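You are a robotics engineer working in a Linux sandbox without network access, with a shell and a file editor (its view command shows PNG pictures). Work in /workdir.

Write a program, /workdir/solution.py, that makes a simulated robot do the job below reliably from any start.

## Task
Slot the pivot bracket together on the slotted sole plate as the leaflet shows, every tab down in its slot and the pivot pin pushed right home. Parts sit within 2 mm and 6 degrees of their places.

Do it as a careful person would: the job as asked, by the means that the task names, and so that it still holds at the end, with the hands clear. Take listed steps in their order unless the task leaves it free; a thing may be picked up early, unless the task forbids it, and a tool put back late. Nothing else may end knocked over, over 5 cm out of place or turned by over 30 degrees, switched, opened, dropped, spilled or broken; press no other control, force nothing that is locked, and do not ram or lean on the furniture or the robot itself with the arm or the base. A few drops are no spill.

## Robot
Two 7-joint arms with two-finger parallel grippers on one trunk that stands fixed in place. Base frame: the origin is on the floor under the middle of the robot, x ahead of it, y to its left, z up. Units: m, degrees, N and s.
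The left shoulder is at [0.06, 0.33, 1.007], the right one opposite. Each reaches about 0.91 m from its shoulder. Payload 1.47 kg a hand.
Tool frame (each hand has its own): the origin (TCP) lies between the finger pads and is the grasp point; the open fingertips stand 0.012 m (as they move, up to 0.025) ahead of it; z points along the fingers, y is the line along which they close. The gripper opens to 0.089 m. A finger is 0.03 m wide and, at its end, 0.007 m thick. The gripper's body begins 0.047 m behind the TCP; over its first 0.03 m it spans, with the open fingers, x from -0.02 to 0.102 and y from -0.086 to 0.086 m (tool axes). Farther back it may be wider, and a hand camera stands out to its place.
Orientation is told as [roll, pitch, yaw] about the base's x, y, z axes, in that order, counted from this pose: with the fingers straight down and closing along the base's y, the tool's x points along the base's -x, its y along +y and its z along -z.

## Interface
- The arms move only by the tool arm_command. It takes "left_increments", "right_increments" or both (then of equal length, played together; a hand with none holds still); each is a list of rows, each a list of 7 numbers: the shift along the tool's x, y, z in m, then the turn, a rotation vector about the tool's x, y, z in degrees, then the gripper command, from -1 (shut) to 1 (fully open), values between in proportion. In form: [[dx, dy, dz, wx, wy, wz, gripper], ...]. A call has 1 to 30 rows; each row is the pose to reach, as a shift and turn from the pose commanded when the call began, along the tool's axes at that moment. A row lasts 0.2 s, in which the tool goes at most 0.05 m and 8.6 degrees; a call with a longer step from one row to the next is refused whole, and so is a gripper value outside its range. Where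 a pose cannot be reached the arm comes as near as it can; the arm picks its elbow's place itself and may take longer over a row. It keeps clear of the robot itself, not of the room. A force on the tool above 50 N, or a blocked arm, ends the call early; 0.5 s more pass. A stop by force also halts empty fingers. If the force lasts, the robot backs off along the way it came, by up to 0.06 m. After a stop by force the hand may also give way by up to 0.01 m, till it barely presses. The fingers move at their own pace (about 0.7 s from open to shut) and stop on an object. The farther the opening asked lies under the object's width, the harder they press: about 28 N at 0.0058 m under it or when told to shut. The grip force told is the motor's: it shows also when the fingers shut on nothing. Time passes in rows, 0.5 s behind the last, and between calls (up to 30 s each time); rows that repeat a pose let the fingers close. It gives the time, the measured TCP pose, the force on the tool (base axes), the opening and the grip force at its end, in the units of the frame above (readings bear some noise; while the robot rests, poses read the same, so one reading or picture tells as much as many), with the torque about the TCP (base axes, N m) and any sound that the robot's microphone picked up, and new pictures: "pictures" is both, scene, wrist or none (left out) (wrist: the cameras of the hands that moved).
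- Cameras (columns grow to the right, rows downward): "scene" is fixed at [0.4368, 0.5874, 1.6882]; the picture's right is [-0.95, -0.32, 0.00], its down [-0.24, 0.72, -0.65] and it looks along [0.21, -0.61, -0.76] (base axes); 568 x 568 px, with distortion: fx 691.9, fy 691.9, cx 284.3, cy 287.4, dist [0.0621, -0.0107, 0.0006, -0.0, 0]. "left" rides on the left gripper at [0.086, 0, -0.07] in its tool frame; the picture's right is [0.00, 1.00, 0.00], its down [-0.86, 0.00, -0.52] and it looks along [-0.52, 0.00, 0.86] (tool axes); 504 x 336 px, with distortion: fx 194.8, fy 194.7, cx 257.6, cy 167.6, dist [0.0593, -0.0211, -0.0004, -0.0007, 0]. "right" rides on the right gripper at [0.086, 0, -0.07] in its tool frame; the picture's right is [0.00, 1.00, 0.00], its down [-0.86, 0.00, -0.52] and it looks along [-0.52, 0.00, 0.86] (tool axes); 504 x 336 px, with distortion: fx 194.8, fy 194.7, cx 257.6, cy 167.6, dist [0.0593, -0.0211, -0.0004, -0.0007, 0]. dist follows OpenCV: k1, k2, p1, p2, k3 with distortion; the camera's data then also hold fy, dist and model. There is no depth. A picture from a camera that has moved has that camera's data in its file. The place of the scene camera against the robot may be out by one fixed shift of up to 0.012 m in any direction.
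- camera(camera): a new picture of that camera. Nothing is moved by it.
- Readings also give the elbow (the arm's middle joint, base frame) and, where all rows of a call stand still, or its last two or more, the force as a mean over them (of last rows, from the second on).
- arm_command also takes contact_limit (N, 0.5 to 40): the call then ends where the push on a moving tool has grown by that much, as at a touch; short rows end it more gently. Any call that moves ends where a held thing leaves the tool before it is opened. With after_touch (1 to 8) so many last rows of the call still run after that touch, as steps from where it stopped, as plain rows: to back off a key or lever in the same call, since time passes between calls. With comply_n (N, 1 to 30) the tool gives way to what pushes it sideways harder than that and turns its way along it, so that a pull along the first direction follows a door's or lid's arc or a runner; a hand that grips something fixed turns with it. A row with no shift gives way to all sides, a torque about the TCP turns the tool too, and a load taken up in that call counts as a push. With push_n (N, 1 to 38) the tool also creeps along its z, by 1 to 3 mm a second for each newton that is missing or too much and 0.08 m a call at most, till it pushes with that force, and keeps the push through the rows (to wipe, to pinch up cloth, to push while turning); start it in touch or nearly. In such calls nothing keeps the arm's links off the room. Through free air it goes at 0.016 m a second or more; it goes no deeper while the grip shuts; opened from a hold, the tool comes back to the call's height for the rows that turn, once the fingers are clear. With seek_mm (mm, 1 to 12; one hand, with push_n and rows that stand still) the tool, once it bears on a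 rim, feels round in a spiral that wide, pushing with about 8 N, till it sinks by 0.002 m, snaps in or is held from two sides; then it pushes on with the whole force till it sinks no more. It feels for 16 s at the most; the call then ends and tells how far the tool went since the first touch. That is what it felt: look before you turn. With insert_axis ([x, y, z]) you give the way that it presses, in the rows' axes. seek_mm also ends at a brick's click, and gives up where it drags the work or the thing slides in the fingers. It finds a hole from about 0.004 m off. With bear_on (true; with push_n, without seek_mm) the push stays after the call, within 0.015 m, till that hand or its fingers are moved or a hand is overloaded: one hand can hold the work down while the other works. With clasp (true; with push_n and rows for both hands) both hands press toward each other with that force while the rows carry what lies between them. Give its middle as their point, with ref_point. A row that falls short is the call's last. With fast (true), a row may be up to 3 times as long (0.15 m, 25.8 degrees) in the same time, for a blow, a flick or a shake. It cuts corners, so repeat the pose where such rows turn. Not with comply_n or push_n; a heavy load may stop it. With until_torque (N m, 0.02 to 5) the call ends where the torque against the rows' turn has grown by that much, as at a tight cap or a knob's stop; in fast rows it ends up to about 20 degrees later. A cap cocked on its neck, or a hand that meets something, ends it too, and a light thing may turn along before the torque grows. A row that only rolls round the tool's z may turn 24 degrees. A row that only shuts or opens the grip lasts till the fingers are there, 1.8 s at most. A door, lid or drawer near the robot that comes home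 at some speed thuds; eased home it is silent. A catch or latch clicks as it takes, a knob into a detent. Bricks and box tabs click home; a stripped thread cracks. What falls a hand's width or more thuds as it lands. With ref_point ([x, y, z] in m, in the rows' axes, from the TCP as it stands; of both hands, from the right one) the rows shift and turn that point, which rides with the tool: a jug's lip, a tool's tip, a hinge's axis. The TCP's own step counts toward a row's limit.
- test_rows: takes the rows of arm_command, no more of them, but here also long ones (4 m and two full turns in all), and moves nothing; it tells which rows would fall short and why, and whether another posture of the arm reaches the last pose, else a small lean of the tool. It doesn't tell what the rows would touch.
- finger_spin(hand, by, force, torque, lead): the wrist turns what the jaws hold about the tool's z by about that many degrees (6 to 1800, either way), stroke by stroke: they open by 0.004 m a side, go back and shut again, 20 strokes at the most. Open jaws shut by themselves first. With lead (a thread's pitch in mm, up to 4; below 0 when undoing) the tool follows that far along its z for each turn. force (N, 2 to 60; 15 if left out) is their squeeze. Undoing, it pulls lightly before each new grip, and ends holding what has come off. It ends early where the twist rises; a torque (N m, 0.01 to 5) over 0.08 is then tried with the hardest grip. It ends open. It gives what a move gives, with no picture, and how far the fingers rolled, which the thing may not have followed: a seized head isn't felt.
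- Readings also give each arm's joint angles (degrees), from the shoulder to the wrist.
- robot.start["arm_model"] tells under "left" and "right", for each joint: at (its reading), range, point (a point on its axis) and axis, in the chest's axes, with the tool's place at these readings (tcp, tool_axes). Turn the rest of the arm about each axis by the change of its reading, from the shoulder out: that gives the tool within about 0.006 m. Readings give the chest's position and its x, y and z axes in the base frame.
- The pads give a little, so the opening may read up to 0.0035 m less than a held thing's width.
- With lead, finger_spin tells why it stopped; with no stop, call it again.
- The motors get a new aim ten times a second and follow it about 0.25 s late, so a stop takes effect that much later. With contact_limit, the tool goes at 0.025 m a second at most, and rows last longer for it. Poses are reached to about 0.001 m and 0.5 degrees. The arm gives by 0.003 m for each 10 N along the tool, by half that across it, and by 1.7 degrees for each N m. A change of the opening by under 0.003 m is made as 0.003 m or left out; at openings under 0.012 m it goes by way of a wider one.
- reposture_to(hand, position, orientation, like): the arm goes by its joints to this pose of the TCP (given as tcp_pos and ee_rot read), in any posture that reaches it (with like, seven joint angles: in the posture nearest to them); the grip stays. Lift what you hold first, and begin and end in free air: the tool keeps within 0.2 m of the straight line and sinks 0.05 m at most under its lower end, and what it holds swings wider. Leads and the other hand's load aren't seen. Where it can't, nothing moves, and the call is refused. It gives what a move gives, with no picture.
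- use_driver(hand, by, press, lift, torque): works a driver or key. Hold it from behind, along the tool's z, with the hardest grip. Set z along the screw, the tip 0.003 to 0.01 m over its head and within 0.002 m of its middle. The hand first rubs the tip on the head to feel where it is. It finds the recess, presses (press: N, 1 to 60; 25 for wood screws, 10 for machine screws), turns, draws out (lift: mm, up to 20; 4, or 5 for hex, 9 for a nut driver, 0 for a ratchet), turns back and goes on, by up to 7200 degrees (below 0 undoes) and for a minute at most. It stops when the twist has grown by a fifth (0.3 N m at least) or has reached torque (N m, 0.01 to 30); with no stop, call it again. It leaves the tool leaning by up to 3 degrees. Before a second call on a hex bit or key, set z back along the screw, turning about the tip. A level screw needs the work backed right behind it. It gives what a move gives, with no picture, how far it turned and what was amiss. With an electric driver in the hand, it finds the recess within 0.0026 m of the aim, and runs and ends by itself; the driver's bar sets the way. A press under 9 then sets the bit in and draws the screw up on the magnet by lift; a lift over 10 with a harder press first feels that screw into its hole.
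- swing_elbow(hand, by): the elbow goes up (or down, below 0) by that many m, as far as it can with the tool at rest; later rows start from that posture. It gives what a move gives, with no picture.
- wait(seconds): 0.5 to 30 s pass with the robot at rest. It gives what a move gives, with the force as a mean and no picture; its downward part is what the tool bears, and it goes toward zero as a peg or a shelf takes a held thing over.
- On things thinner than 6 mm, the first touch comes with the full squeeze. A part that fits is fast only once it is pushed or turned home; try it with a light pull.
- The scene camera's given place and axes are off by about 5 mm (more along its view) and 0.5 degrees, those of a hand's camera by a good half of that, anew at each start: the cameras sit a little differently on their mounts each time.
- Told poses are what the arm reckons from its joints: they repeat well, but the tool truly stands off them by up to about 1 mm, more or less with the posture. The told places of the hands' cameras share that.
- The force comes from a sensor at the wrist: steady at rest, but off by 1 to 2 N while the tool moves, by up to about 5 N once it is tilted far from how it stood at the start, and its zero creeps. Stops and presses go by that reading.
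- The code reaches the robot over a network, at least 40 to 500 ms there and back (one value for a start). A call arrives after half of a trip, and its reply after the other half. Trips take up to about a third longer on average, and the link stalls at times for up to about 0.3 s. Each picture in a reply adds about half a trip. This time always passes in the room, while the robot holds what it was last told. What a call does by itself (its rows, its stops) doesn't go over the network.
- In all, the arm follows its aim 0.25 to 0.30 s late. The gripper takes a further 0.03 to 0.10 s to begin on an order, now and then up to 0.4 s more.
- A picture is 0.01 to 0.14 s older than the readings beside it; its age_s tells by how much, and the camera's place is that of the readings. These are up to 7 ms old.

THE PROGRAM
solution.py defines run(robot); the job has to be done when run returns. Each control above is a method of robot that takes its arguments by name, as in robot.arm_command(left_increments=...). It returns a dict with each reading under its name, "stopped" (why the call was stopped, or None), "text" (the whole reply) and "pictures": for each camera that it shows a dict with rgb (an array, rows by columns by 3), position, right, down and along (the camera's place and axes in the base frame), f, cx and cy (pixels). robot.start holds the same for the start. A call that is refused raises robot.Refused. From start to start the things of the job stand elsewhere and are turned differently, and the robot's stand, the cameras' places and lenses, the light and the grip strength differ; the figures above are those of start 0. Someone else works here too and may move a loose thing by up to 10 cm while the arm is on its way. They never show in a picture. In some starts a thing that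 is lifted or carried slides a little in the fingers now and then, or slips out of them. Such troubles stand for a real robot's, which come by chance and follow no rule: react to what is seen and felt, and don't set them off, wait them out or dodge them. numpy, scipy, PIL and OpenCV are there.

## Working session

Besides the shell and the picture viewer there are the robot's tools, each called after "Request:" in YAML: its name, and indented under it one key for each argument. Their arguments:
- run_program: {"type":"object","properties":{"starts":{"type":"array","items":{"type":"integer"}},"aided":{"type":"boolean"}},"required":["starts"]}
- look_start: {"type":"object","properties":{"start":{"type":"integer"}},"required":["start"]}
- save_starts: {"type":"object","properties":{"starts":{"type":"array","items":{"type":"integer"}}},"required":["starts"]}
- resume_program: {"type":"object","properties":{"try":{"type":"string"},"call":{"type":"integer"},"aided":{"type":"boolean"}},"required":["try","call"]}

Start 0 reads:
t: 0.0
left_tcp_pos: [0.4118, 0.5222, 1.0536]
left_ee_rot: [0.1, 0.0, 0.2]
left_force: [0.0, 0.0, 0.0]
left_torque: [0.0, 0.0, 0.0]
left_gripper_width: 0.0888
left_gripper_force: 0.1
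left_joint angles: [-27.8, -15.3, -0.7, 118.5, -0.3, 76.7, 151.8]
left_elbow: [0.0361, 0.318, 1.303]
right_tcp_pos: [0.3819, -0.2614, 1.058]
right_ee_rot: [-0.1, 0.0, 0.0]
right_force: [0.0, 0.0, 0.0]
right_torque: [0.0, 0.0, 0.0]
right_gripper_width: 0.0888
right_gripper_force: 0.0
right_joint angles: [40.0, -31.9, -21.2, 129.1, -11.2, 81.3, -156.5]
right_elbow: [-0.015, -0.417, 1.282]
chest position: [0.0001, 0.0, 1.007]
chest axes: [[1.0, 0.0, 0.0], [0.0, 1.0, 0.0], [0.0, 0.0, 1.0]]
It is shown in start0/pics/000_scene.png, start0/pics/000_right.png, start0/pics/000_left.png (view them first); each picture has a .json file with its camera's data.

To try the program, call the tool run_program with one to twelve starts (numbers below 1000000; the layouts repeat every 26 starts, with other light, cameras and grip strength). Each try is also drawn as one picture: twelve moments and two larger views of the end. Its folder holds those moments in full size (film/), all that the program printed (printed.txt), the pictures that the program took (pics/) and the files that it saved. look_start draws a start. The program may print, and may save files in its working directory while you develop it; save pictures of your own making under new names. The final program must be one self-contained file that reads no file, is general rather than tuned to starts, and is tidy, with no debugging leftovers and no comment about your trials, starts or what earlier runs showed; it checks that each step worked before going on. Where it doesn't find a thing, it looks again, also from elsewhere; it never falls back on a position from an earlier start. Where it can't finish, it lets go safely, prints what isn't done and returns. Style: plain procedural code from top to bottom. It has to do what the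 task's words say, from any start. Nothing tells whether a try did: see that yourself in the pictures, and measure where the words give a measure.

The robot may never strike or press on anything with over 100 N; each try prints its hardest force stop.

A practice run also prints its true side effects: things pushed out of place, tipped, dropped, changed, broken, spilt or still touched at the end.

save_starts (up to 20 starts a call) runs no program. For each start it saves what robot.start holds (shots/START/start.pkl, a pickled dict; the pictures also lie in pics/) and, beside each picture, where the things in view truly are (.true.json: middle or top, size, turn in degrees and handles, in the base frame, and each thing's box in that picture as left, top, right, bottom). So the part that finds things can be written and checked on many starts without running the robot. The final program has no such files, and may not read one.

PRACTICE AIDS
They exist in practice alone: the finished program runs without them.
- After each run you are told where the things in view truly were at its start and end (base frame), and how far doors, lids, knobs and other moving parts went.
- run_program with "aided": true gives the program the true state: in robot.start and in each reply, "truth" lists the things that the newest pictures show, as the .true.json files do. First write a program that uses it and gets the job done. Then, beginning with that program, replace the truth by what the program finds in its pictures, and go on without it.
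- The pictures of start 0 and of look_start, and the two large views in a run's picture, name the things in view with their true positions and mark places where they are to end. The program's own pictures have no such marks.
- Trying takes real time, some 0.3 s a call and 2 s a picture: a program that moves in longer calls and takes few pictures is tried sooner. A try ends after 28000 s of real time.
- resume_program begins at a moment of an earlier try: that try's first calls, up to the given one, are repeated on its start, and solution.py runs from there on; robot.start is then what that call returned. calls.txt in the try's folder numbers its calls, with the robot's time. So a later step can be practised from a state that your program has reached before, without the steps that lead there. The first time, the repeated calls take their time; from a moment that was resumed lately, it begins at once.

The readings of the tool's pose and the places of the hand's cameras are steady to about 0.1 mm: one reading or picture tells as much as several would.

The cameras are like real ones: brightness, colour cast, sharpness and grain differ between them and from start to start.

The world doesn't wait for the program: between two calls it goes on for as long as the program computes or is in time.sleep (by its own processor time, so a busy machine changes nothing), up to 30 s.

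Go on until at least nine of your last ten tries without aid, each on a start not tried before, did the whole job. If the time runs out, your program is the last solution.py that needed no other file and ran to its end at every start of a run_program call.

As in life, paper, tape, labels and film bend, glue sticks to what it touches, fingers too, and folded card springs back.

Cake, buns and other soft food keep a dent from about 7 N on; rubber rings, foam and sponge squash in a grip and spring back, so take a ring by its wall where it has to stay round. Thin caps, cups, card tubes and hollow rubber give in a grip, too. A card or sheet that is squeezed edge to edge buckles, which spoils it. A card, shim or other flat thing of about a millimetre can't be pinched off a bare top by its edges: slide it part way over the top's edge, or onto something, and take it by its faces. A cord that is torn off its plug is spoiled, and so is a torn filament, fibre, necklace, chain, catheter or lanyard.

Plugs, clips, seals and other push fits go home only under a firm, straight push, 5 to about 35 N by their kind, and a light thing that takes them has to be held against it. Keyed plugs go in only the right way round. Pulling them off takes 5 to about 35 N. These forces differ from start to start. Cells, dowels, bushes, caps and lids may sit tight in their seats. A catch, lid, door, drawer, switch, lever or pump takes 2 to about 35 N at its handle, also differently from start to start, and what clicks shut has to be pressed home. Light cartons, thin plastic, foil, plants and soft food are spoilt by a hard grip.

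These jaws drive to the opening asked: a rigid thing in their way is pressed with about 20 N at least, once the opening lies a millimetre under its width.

```bash
cd /workdir; ls -laR . | head -50; for f in start0/pics/*.json; do echo $f; cat $f; echo; done; nproc; free -g; python3 -c "import cv2, numpy, scipy; print(cv2.__version__, numpy.__version__, scipy.__version__)"
```

```text
.:
total 16
drwxr-xr-x  4 agent agent 4096 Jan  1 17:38 .
drwxr-xr-x 22 root  root  4096 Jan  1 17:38 ..
drwxr-xr-x  2 agent agent 4096 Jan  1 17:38 pics
drwxr-xr-x  3 agent agent 4096 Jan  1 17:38 start0

./pics:
total 8
drwxr-xr-x 2 agent agent 4096 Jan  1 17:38 .
drwxr-xr-x 4 agent agent 4096 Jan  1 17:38 ..

./start0:
total 12
drwxr-xr-x 3 agent agent 4096 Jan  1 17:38 .
drwxr-xr-x 4 agent agent 4096 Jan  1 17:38 ..
drwxr-xr-x 2 agent agent 4096 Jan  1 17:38 pics

./start0/pics:
total 976
drwxr-xr-x 2 agent agent   4096 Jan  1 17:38 .
drwxr-xr-x 3 agent agent   4096 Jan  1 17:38 ..
-rw-r--r-- 1 agent agent    275 Jan  1  1970 000_left.json
-rw-r--r-- 1 agent agent 269351 Jan  1  1970 000_left.png
-rw-r--r-- 1 agent agent    277 Jan  1  1970 000_right.json
-rw-r--r-- 1 agent agent 267579 Jan  1  1970 000_right.png
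-rw-r--r-- 1 agent agent    273 Jan  1  1970 000_scene.json
-rw-r--r-- 1 agent agent 434674 Jan  1  1970 000_scene.png
start0/pics/000_left.json
{"position": [0.3261, 0.5222, 1.1239], "right": [-0.0032, 1.0, -0.0001], "down": [0.8553, 0.0027, 0.5181], "along": [0.5181, 0.0016, -0.8553], "f": 194.8, "cx": 257.6, "cy": 167.6, "fy": 194.7, "dist": [0.0593, -0.0211, -0.0004, -0.0007, 0], "model": "radial", "age_s": 0.03}
start0/pics/000_right.json
{"position": [0.2946, -0.2621, 1.1278], "right": [0.0001, 1.0, -0.0024], "down": [0.8557, 0.0011, 0.5175], "along": [0.5175, -0.0021, -0.8557], "f": 194.8, "cx": 257.6, "cy": 167.6, "fy": 194.7, "dist": [0.0593, -0.0211, -0.0004, -0.0007, 0], "model": "radial", "age_s": 0.041}
start0/pics/000_scene.json
{"position": [0.4368, 0.5874, 1.6882], "right": [-0.9482, -0.3176, 0.0], "down": [-0.2419, 0.7222, -0.648], "along": [0.2058, -0.6145, -0.7616], "f": 691.9, "cx": 284.3, "cy": 287.4, "fy": 691.9, "dist": [0.0621, -0.0107, 0.0006, -0.0, 0], "model": "radial", "age_s": 0.08}
2
               total        used        free      shared  buff/cache   available
Mem:               3           0           3           0           0           3
Swap:              0           0           0
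4.12.0 2.3.5 1.16.1
```

View /workdir/start0/pics/000_scene.png

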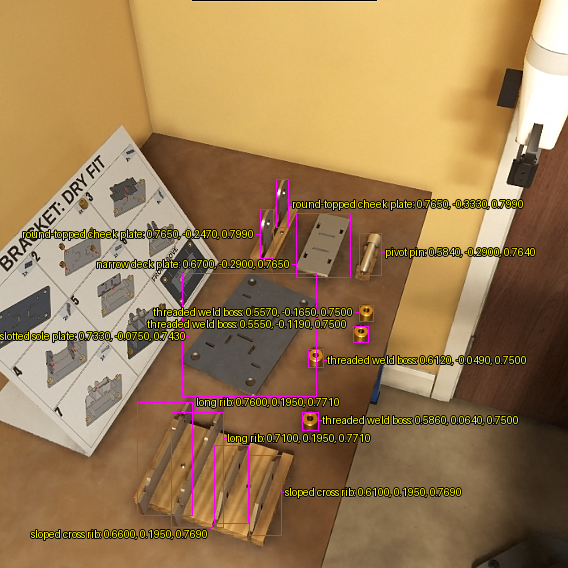

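View /workdir/start0/pics/000_right.png

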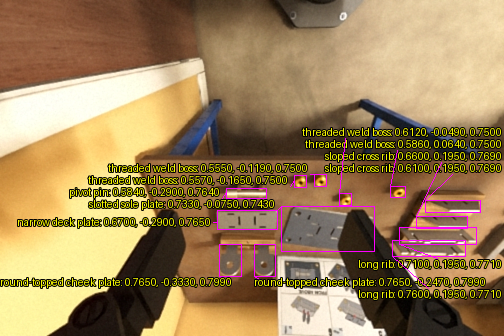

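View /workdir/start0/pics/000_left.png

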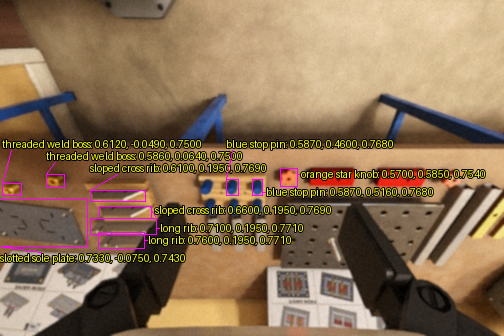

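Request:
save_starts:
  starts: [0,1,2,3,4,5,6,7,8,9,10,11,12]

```text
shots/0: start.pkl, pics/000_scene.true.json, pics/000_right.true.json, pics/000_left.true.json
shots/1: start.pkl, pics/000_scene.true.json, pics/000_right.true.json, pics/000_left.true.json
shots/2: start.pkl, pics/000_scene.true.json, pics/000_right.true.json, pics/000_left.true.json
shots/3: start.pkl, pics/000_scene.true.json, pics/000_right.true.json, pics/000_left.true.json
shots/4: start.pkl, pics/000_scene.true.json, pics/000_right.true.json, pics/000_left.true.json
shots/5: start.pkl, pics/000_scene.true.json, pics/000_right.true.json, pics/000_left.true.json
shots/6: start.pkl, pics/000_scene.true.json, pics/000_right.true.json, pics/000_left.true.json
shots/7: start.pkl, pics/000_scene.true.json, pics/000_right.true.json, pics/000_left.true.json
shots/8: start.pkl, pics/000_scene.true.json, pics/000_right.true.json, pics/000_left.true.json
shots/9: start.pkl, pics/000_scene.true.json, pics/000_right.true.json, pics/000_left.true.json
shots/10: start.pkl, pics/000_scene.true.json, pics/000_right.true.json, pics/000_left.true.json
shots/11: start.pkl, pics/000_scene.true.json, pics/000_right.true.json, pics/000_left.true.json
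shots/12: start.pkl, pics/000_scene.true.json, pics/000_right.true.json, pics/000_left.true.json
```

Request:
look_start:
  start: 1

```text
t: 0.0
left_tcp_pos: [0.4612, 0.0396, 1.016]
left_ee_rot: [0.0, 0.0, 0.0]
left_force: [0.0, 0.0, 0.0]
left_torque: [0.0, 0.0, 0.0]
left_gripper_width: 0.0888
left_gripper_force: 0.1
left_joint angles: [24.9, 3.4, 11.3, 104.9, -0.7, 71.7, -143.6]
left_elbow: [0.1179, 0.2922, 1.296]
right_tcp_pos: [0.4722, -0.3899, 1.0071]
right_ee_rot: [0.0, 0.0, 0.0]
right_force: [0.0, 0.0, 0.0]
right_torque: [0.0, 0.0, 0.0]
right_gripper_width: 0.0888
right_gripper_force: 0.1
right_joint angles: [-75.1, -24.1, 57.8, 121.7, 21.2, 72.8, 153.8]
right_elbow: [0.079, -0.2279, 1.2861]
chest position: [-0.0, -0.0001, 1.0069]
chest axes: [[1.0, 0.0, 0.0], [0.0, 1.0, 0.0], [0.0, 0.0, 1.0]]
pictures: runs/002_start1/pics/000_scene.png, runs/002_start1/pics/000_right.png, runs/002_start1/pics/000_left.png
```

```bash
cd /workdir; ls -R shots/0; for f in shots/0/pics/*.true.json; do echo $f; python3 -c "
import json,sys
d=json.load(open('$f'))
print(type(d))
for x in (d if isinstance(d,list) else d.items()): print(x)
"; done; python3 -c "
import pickle
d=pickle.load(open('shots/0/start.pkl','rb'))
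for k,v in d.items():
    if k=='pictures':
        for c,p in v.items(): print(c,{a:(b.shape if hasattr(b,'shape') and b.ndim>1 else b) for a,b in p.items()})
    else: print(k,repr(v))
"
```

```text
shots/0:
pics
start.pkl

shots/0/pics:
000_left.json
000_left.png
000_left.true.json
000_right.json
000_right.png
000_right.true.json
000_scene.json
000_scene.png
000_scene.true.json
shots/0/pics/000_left.true.json
<class 'dict'>
('time_s', 0.0)
('things', [{'name': 'slotted sole plate', 'centre': [0.733, -0.075, 0.743], 'size': [0.22, 0.14, 0.006], 'yaw': -100.0, 'tilt': 0, 'foot_top_z': [0.74, 0.746], 'box': [-5, 199, 87, 246]}, {'name': 'long rib', 'centre': [0.71, 0.195, 0.771], 'size': [0.16, 0.005, 0.05], 'yaw': -90.0, 'tilt': 0, 'foot_top_z': [0.746, 0.796], 'box': [90, 218, 156, 234]}, {'name': 'sloped cross rib', 'centre': [0.61, 0.195, 0.769], 'size': [0.116, 0.005, 0.045], 'yaw': -90.0, 'tilt': 0, 'foot_top_z': [0.746, 0.791], 'box': [90, 190, 145, 201]}, {'name': 'round-topped cheek plate', 'centre': [0.765, -0.247, 0.799], 'size': [0.052, 0.005, 0.106], 'yaw': -90.0, 'tilt': 0, 'foot_top_z': [0.746, 0.852]}, {'name': 'long rib', 'centre': [0.76, 0.195, 0.771], 'size': [0.16, 0.005, 0.05], 'yaw': -90.0, 'tilt': 0, 'foot_top_z': [0.746, 0.796], 'box': [98, 232, 144, 248]}, {'name': 'sloped cross rib', 'centre': [0.66, 0.195, 0.769], 'size': [0.116, 0.005, 0.045], 'yaw': -90.0, 'tilt': 0, 'foot_top_z': [0.746, 0.791], 'box': [99, 206, 151, 218]}, {'name': 'round-topped cheek plate', 'centre': [0.765, -0.333, 0.799], 'size': [0.052, 0.005, 0.106], 'yaw': -90.0, 'tilt': 0, 'foot_top_z': [0.746, 0.852]}, {'name': 'narrow deck plate', 'centre': [0.67, -0.29, 0.765], 'size': [0.15, 0.06, 0.006], 'yaw': -90.0, 'tilt': 0, 'foot_top_z': [0.762, 0.768]}, {'name': 'threaded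 weld boss', 'centre': [0.586, 0.064, 0.75], 'size': [0.024, 0.024, 0.02], 'yaw': 154.0, 'tilt': 0, 'foot_top_z': [0.74, 0.76], 'box': [46, 174, 64, 187]}, {'name': 'threaded weld boss', 'centre': [0.612, -0.049, 0.75], 'size': [0.024, 0.024, 0.02], 'yaw': 84.0, 'tilt': 0, 'foot_top_z': [0.74, 0.76], 'box': [2, 183, 21, 195]}, {'name': 'threaded weld boss', 'centre': [0.555, -0.119, 0.75], 'size': [0.024, 0.024, 0.02], 'yaw': -117.0, 'tilt': 0, 'foot_top_z': [0.74, 0.76]}, {'name': 'threaded weld boss', 'centre': [0.557, -0.165, 0.75], 'size': [0.024, 0.024, 0.02], 'yaw': 4.0, 'tilt': 0, 'foot_top_z': [0.74, 0.76]}, {'name': 'pivot pin', 'centre': [0.584, -0.29, 0.764], 'size': [0.024, 0.024, 0.092], 'yaw': 0.0, 'tilt': 90, 'foot_top_z': [0.751, 0.777]}, {'name': 'blue stop pin', 'centre': [0.587, 0.516, 0.768], 'size': [0.024, 0.024, 0.047], 'yaw': -90.0, 'tilt': 0, 'foot_top_z': [0.745, 0.792], 'box': [252, 179, 262, 195]}, {'name': 'blue stop pin', 'centre': [0.587, 0.46, 0.768], 'size': [0.024, 0.024, 0.047], 'yaw': -90.0, 'tilt': 0, 'foot_top_z': [0.745, 0.792], 'box': [226, 179, 238, 195]}, {'name': 'orange star knob', 'centre': [0.57, 0.585, 0.754], 'size': [0.039, 0.034, 0.028], 'yaw': 0.0, 'tilt': 0, 'foot_top_z': [0.74, 0.768], 'box': [280, 168, 297, 186]}])
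shots/0/pics/000_right.true.json
<class 'dict'>
('time_s', 0.0)
('things', [{'name': 'slotted sole plate', 'centre': [0.733, -0.075, 0.743], 'size': [0.22, 0.14, 0.006], 'yaw': -100.0, 'tilt': 0, 'foot_top_z': [0.74, 0.746], 'box': [281, 206, 374, 251]}, {'name': 'long rib', 'centre': [0.71, 0.195, 0.771], 'size': [0.16, 0.005, 0.05], 'yaw': -90.0, 'tilt': 0, 'foot_top_z': [0.746, 0.796], 'box': [399, 227, 476, 244]}, {'name': 'sloped cross rib', 'centre': [0.61, 0.195, 0.769], 'size': [0.116, 0.005, 0.045], 'yaw': -90.0, 'tilt': 0, 'foot_top_z': [0.746, 0.791], 'box': [425, 200, 480, 212]}, {'name': 'round-topped cheek plate', 'centre': [0.765, -0.247, 0.799], 'size': [0.052, 0.005, 0.106], 'yaw': -90.0, 'tilt': 0, 'foot_top_z': [0.746, 0.852], 'box': [254, 244, 275, 276]}, {'name': 'long rib', 'centre': [0.76, 0.195, 0.771], 'size': [0.16, 0.005, 0.05], 'yaw': -90.0, 'tilt': 0, 'foot_top_z': [0.746, 0.796], 'box': [392, 240, 465, 256]}, {'name': 'sloped cross rib', 'centre': [0.66, 0.195, 0.769], 'size': [0.116, 0.005, 0.045], 'yaw': -90.0, 'tilt': 0, 'foot_top_z': [0.746, 0.791], 'box': [416, 216, 467, 228]}, {'name': 'round-topped cheek plate', 'centre': [0.765, -0.333, 0.799], 'size': [0.052, 0.005, 0.106], 'yaw': -90.0, 'tilt': 0, 'foot_top_z': [0.746, 0.852], 'box': [219, 244, 241, 276]}, {'name': 'narrow deck plate', 'centre': [0.67, -0.29, 0.765], 'size': [0.15, 0.06, 0.006], 'yaw': -90.0, 'tilt': 0, 'foot_top_z': [0.762, 0.768], 'box': [217, 210, 277, 229]}, {'name': 'threaded weld boss', 'centre': [0.586, 0.064, 0.75], 'size': [0.024, 0.024, 0.02], 'yaw': 154.0, 'tilt': 0, 'foot_top_z': [0.74, 0.76], 'box': [390, 186, 405, 197]}, {'name': 'threaded weld boss', 'centre': [0.612, -0.049, 0.75], 'size': [0.024, 0.024, 0.02], 'yaw': 84.0, 'tilt': 0, 'foot_top_z':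 [0.74, 0.76], 'box': [339, 193, 351, 205]}, {'name': 'threaded weld boss', 'centre': [0.555, -0.119, 0.75], 'size': [0.024, 0.024, 0.02], 'yaw': -117.0, 'tilt': 0, 'foot_top_z': [0.74, 0.76], 'box': [314, 174, 326, 186]}, {'name': 'threaded weld boss', 'centre': [0.557, -0.165, 0.75], 'size': [0.024, 0.024, 0.02], 'yaw': 4.0, 'tilt': 0, 'foot_top_z': [0.74, 0.76], 'box': [294, 175, 306, 187]}, {'name': 'pivot pin', 'centre': [0.584, -0.29, 0.764], 'size': [0.024, 0.024, 0.092], 'yaw': 0.0, 'tilt': 90, 'foot_top_z': [0.751, 0.777], 'box': [226, 188, 266, 198]}, {'name': 'blue stop pin', 'centre': [0.587, 0.516, 0.768], 'size': [0.024, 0.024, 0.047], 'yaw': -90.0, 'tilt': 0, 'foot_top_z': [0.745, 0.792]}, {'name': 'blue stop pin', 'centre': [0.587, 0.46, 0.768], 'size': [0.024, 0.024, 0.047], 'yaw': -90.0, 'tilt': 0, 'foot_top_z': [0.745, 0.792]}, {'name': 'orange star knob', 'centre': [0.57, 0.585, 0.754], 'size': [0.039, 0.034, 0.028], 'yaw': 0.0, 'tilt': 0, 'foot_top_z': [0.74, 0.768]}])
shots/0/pics/000_scene.true.json
<class 'dict'>
('time_s', 0.0)
('things', [{'name': 'slotted sole plate', 'centre': [0.733, -0.075, 0.743], 'size': [0.22, 0.14, 0.006], 'yaw': -100.0, 'tilt': 0, 'foot_top_z': [0.74, 0.746], 'box': [182, 273, 316, 396]}, {'name': 'long rib', 'centre': [0.71, 0.195, 0.771], 'size': [0.16, 0.005, 0.05], 'yaw': -90.0, 'tilt': 0, 'foot_top_z': [0.746, 0.796], 'box': [171, 412, 223, 527]}, {'name': 'sloped cross rib', 'centre': [0.61, 0.195, 0.769], 'size': [0.116, 0.005, 0.045], 'yaw': -90.0, 'tilt': 0, 'foot_top_z': [0.746, 0.791], 'box': [249, 455, 281, 535]}, {'name': 'round-topped cheek plate', 'centre': [0.765, -0.247, 0.799], 'size': [0.052, 0.005, 0.106], 'yaw': -90.0, 'tilt': 0, 'foot_top_z': [0.746, 0.852], 'box': [260, 209, 273, 258]}, {'name': 'long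 rib', 'centre': [0.76, 0.195, 0.771], 'size': [0.16, 0.005, 0.05], 'yaw': -90.0, 'tilt': 0, 'foot_top_z': [0.746, 0.796], 'box': [137, 402, 192, 515]}, {'name': 'sloped cross rib', 'centre': [0.66, 0.195, 0.769], 'size': [0.116, 0.005, 0.045], 'yaw': -90.0, 'tilt': 0, 'foot_top_z': [0.746, 0.791], 'box': [214, 445, 248, 523]}, {'name': 'round-topped cheek plate', 'centre': [0.765, -0.333, 0.799], 'size': [0.052, 0.005, 0.106], 'yaw': -90.0, 'tilt': 0, 'foot_top_z': [0.746, 0.852], 'box': [276, 179, 288, 227]}, {'name': 'narrow deck plate', 'centre': [0.67, -0.29, 0.765], 'size': [0.15, 0.06, 0.006], 'yaw': -90.0, 'tilt': 0, 'foot_top_z': [0.762, 0.768], 'box': [296, 213, 350, 277]}, {'name': 'threaded weld boss', 'centre': [0.586, 0.064, 0.75], 'size': [0.024, 0.024, 0.02], 'yaw': 154.0, 'tilt': 0, 'foot_top_z': [0.74, 0.76], 'box': [302, 412, 318, 430]}, {'name': 'threaded weld boss', 'centre': [0.612, -0.049, 0.75], 'size': [0.024, 0.024, 0.02], 'yaw': 84.0, 'tilt': 0, 'foot_top_z': [0.74, 0.76], 'box': [308, 349, 323, 367]}, {'name': 'threaded weld boss', 'centre': [0.555, -0.119, 0.75], 'size': [0.024, 0.024, 0.02], 'yaw': -117.0, 'tilt': 0, 'foot_top_z': [0.74, 0.76], 'box': [353, 326, 368, 342]}, {'name': 'threaded weld boss', 'centre': [0.557, -0.165, 0.75], 'size': [0.024, 0.024, 0.02], 'yaw': 4.0, 'tilt': 0, 'foot_top_z': [0.74, 0.76], 'box': [359, 305, 373, 321]}, {'name': 'pivot pin', 'centre': [0.584, -0.29, 0.764], 'size': [0.024, 0.024, 0.092], 'yaw': 0.0, 'tilt': 90, 'foot_top_z': [0.751, 0.777], 'box': [359, 233, 381, 275]}, {'name': 'blue stop pin', 'centre': [0.587, 0.516, 0.768], 'size': [0.024, 0.024, 0.047], 'yaw': -90.0, 'tilt': 0, 'foot_top_z': [0.745, 0.792]}, {'name': 'blue stop pin', 'centre': [0.587, 0.46, 0.768], 'size': [0.024, 0.024, 0.047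], 'yaw': -90.0, 'tilt': 0, 'foot_top_z': [0.745, 0.792]}, {'name': 'orange star knob', 'centre': [0.57, 0.585, 0.754], 'size': [0.039, 0.034, 0.028], 'yaw': 0.0, 'tilt': 0, 'foot_top_z': [0.74, 0.768]}])
stopped None
text 't: 0.0\nleft_tcp_pos: [0.4118, 0.5222, 1.0536]\nleft_ee_rot: [0.1, 0.0, 0.2]\nleft_force: [0.0, 0.0, 0.0]\nleft_torque: [0.0, 0.0, 0.0]\nleft_gripper_width: 0.0888\nleft_gripper_force: 0.1\nleft_joint angles: [-27.8, -15.3, -0.7, 118.5, -0.3, 76.7, 151.8]\nleft_elbow: [0.0361, 0.318, 1.303]\nright_tcp_pos: [0.3819, -0.2614, 1.058]\nright_ee_rot: [-0.1, 0.0, 0.0]\nright_force: [0.0, 0.0, 0.0]\nright_torque: [0.0, 0.0, 0.0]\nright_gripper_width: 0.0888\nright_gripper_force: 0.0\nright_joint angles: [40.0, -31.9, -21.2, 129.1, -11.2, 81.3, -156.5]\nright_elbow: [-0.015, -0.417, 1.282]\nchest position: [0.0001, 0.0, 1.007]\nchest axes: [[1.0, 0.0, 0.0], [0.0, 1.0, 0.0], [0.0, 0.0, 1.0]]'
t 0.0
left_tcp_pos [0.4118, 0.5222, 1.0536]
left_ee_rot [0.1, 0.0, 0.2]
left_force [0.0, 0.0, 0.0]
left_torque [0.0, 0.0, 0.0]
left_gripper_width 0.0888
left_gripper_force 0.1
left_joint angles [-27.8, -15.3, -0.7, 118.5, -0.3, 76.7, 151.8]
left_elbow [0.0361, 0.318, 1.303]
right_tcp_pos [0.3819, -0.2614, 1.058]
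right_ee_rot [-0.1, 0.0, 0.0]
right_force [0.0, 0.0, 0.0]
right_torque [0.0, 0.0, 0.0]
right_gripper_width 0.0888
right_gripper_force 0.0
right_joint angles [40.0, -31.9, -21.2, 129.1, -11.2, 81.3, -156.5]
right_elbow [-0.015, -0.417, 1.282]
chest position [0.0001, 0.0, 1.007]
chest axes [[1.0, 0.0, 0.0], [0.0, 1.0, 0.0], [0.0, 0.0, 1.0]]
scene {'position': array([0.4368, 0.5874, 1.6882]), 'right': array([-0.9482, -0.3176,  0.    ]), 'down': array([-0.2419,  0.7222, -0.648 ]), 'along': array([ 0.2058, -0.6145, -0.7616]), 'f': 691.9, 'cx': 284.3, 'cy': 287.4, 'fy': 691.9, 'dist': array([ 0.0621, -0.0107,  0.0006, -0.    ,  0.    ]), 'model': 'radial', 'age_s': 0.08, 'rgb': (568, 568, 3)}
right {'position': array([ 0.2946, -0.2621,  1.1278]), 'right': array([ 1.0e-04,  1.0e+00, -2.4e-03]), 'down': array([0.8557, 0.0011, 0.5175]), 'along': array([ 0.5175, -0.0021, -0.8557]), 'f': 194.8, 'cx': 257.6, 'cy': 167.6, 'fy': 194.7, 'dist': array([ 0.0593, -0.0211, -0.0004, -0.0007,  0.    ]), 'model': 'radial', 'age_s': 0.041, 'rgb': (336, 504, 3)}
left {'position': array([0.3261, 0.5222, 1.1239]), 'right': array([-3.2e-03,  1.0e+00, -1.0e-04]), 'down': array([0.8553, 0.0027, 0.5181]), 'along': array([ 0.5181,  0.0016, -0.8553]), 'f': 194.8, 'cx': 257.6, 'cy': 167.6, 'fy': 194.7, 'dist': array([ 0.0593, -0.0211, -0.0004, -0.0007,  0.    ]), 'model': 'radial', 'age_s': 0.03, 'rgb': (336, 504, 3)}
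arm_model {'left': {'at': [-27.82, -15.29, -0.68, 118.54, -0.26, 76.69, 151.77], 'range': [[-175.0, 175.0], [-116.0, 118.0], [-175.0, 175.0], [-3.0, 181.0], [-175.0, 175.0], [-95.0, 178.0], [-175.0, 175.0]], 'point': [[0.06, 0.33, 0.0], [0.06, 0.33, 0.0], [-0.0084, 0.2939, 0.2826], [0.0361, 0.3181, 0.2965], [0.3448, 0.4855, 0.2934], [0.3448, 0.4855, 0.2934], [0.4117, 0.5218, 0.1965]], 'axis': [[0.0, 0.0, -1.0], [-0.4667, 0.8844, 0.0], [0.2333, 0.1231, -0.9646], [-0.4767, 0.879, -0.0031], [-0.856, -0.4634, 0.2291], [-0.4758, 0.8795, 0.0013], [-0.0003, -0.0016, 1.0]], 'slides': [False, False, False, False, False, False, False], 'tcp': [0.4118, 0.5221, 0.0467], 'tool_axes': [[-1.0, -0.0031, -0.0004], [-0.0031, 1.0, 0.0016], [0.0003, 0.0016, -1.0]]}, 'right': {'at': [40.0, -31.93, -21.2, 129.05, -11.19, 81.31, -156.48], 'range': [[-175.0, 175.0], [-116.0, 118.0], [-175.0, 175.0], [-3.0, 181.0], [-175.0, 175.0], [-95.0, 178.0], [-175.0, 175.0]], 'point': [[0.06, -0.33, 0.0], [0.06, -0.33, 0.0], [-0.0587, -0.4296, 0.2487], [-0.0147, -0.4174, 0.2746], [0.3124, -0.2916, 0.2977], [0.3124, -0.2916, 0.2977], [0.382, -0.2614, 0.2006]], 'axis': [[0.0, 0.0, 1.0], [-0.6428, 0.766, 0.0], [-0.4051, -0.3399, 0.8487], [-0.3643, 0.9115, 0.1912], [0.9064, 0.3941, -0.1518], [-0.3988, 0.917, -0.0006], [-0.0005, -0.0009, -1.0]], 'slides': [False, False, False, False, False, False, False], 'tcp': [0.3819, -0.2615, 0.0508], 'tool_axes': [[-1.0, 0.0003, 0.0005], [0.0003, 1.0, -0.0009], [-0.0005, -0.0009, -1.0]]}}
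```

View /workdir/runs/002_start1/pics/000_scene.png

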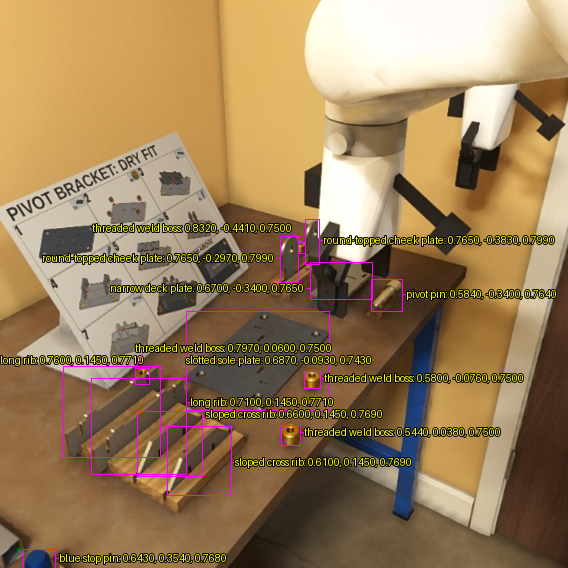

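Request:
save_starts:
  starts: [13,14,15,16,17,18,19,20,21,22,23,24,25]

```text
shots/13: start.pkl, pics/000_scene.true.json, pics/000_right.true.json, pics/000_left.true.json
shots/14: start.pkl, pics/000_scene.true.json, pics/000_right.true.json, pics/000_left.true.json
shots/15: start.pkl, pics/000_scene.true.json, pics/000_right.true.json, pics/000_left.true.json
shots/16: start.pkl, pics/000_scene.true.json, pics/000_right.true.json, pics/000_left.true.json
shots/17: start.pkl, pics/000_scene.true.json, pics/000_right.true.json, pics/000_left.true.json
shots/18: start.pkl, pics/000_scene.true.json, pics/000_right.true.json, pics/000_left.true.json
shots/19: start.pkl, pics/000_scene.true.json, pics/000_right.true.json, pics/000_left.true.json
shots/20: start.pkl, pics/000_scene.true.json, pics/000_right.true.json, pics/000_left.true.json
shots/21: start.pkl, pics/000_scene.true.json, pics/000_right.true.json, pics/000_left.true.json
shots/22: start.pkl, pics/000_scene.true.json, pics/000_right.true.json, pics/000_left.true.json
shots/23: start.pkl, pics/000_scene.true.json, pics/000_right.true.json, pics/000_left.true.json
shots/24: start.pkl, pics/000_scene.true.json, pics/000_right.true.json, pics/000_left.true.json
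shots/25: start.pkl, pics/000_scene.true.json, pics/000_right.true.json, pics/000_left.true.json
```

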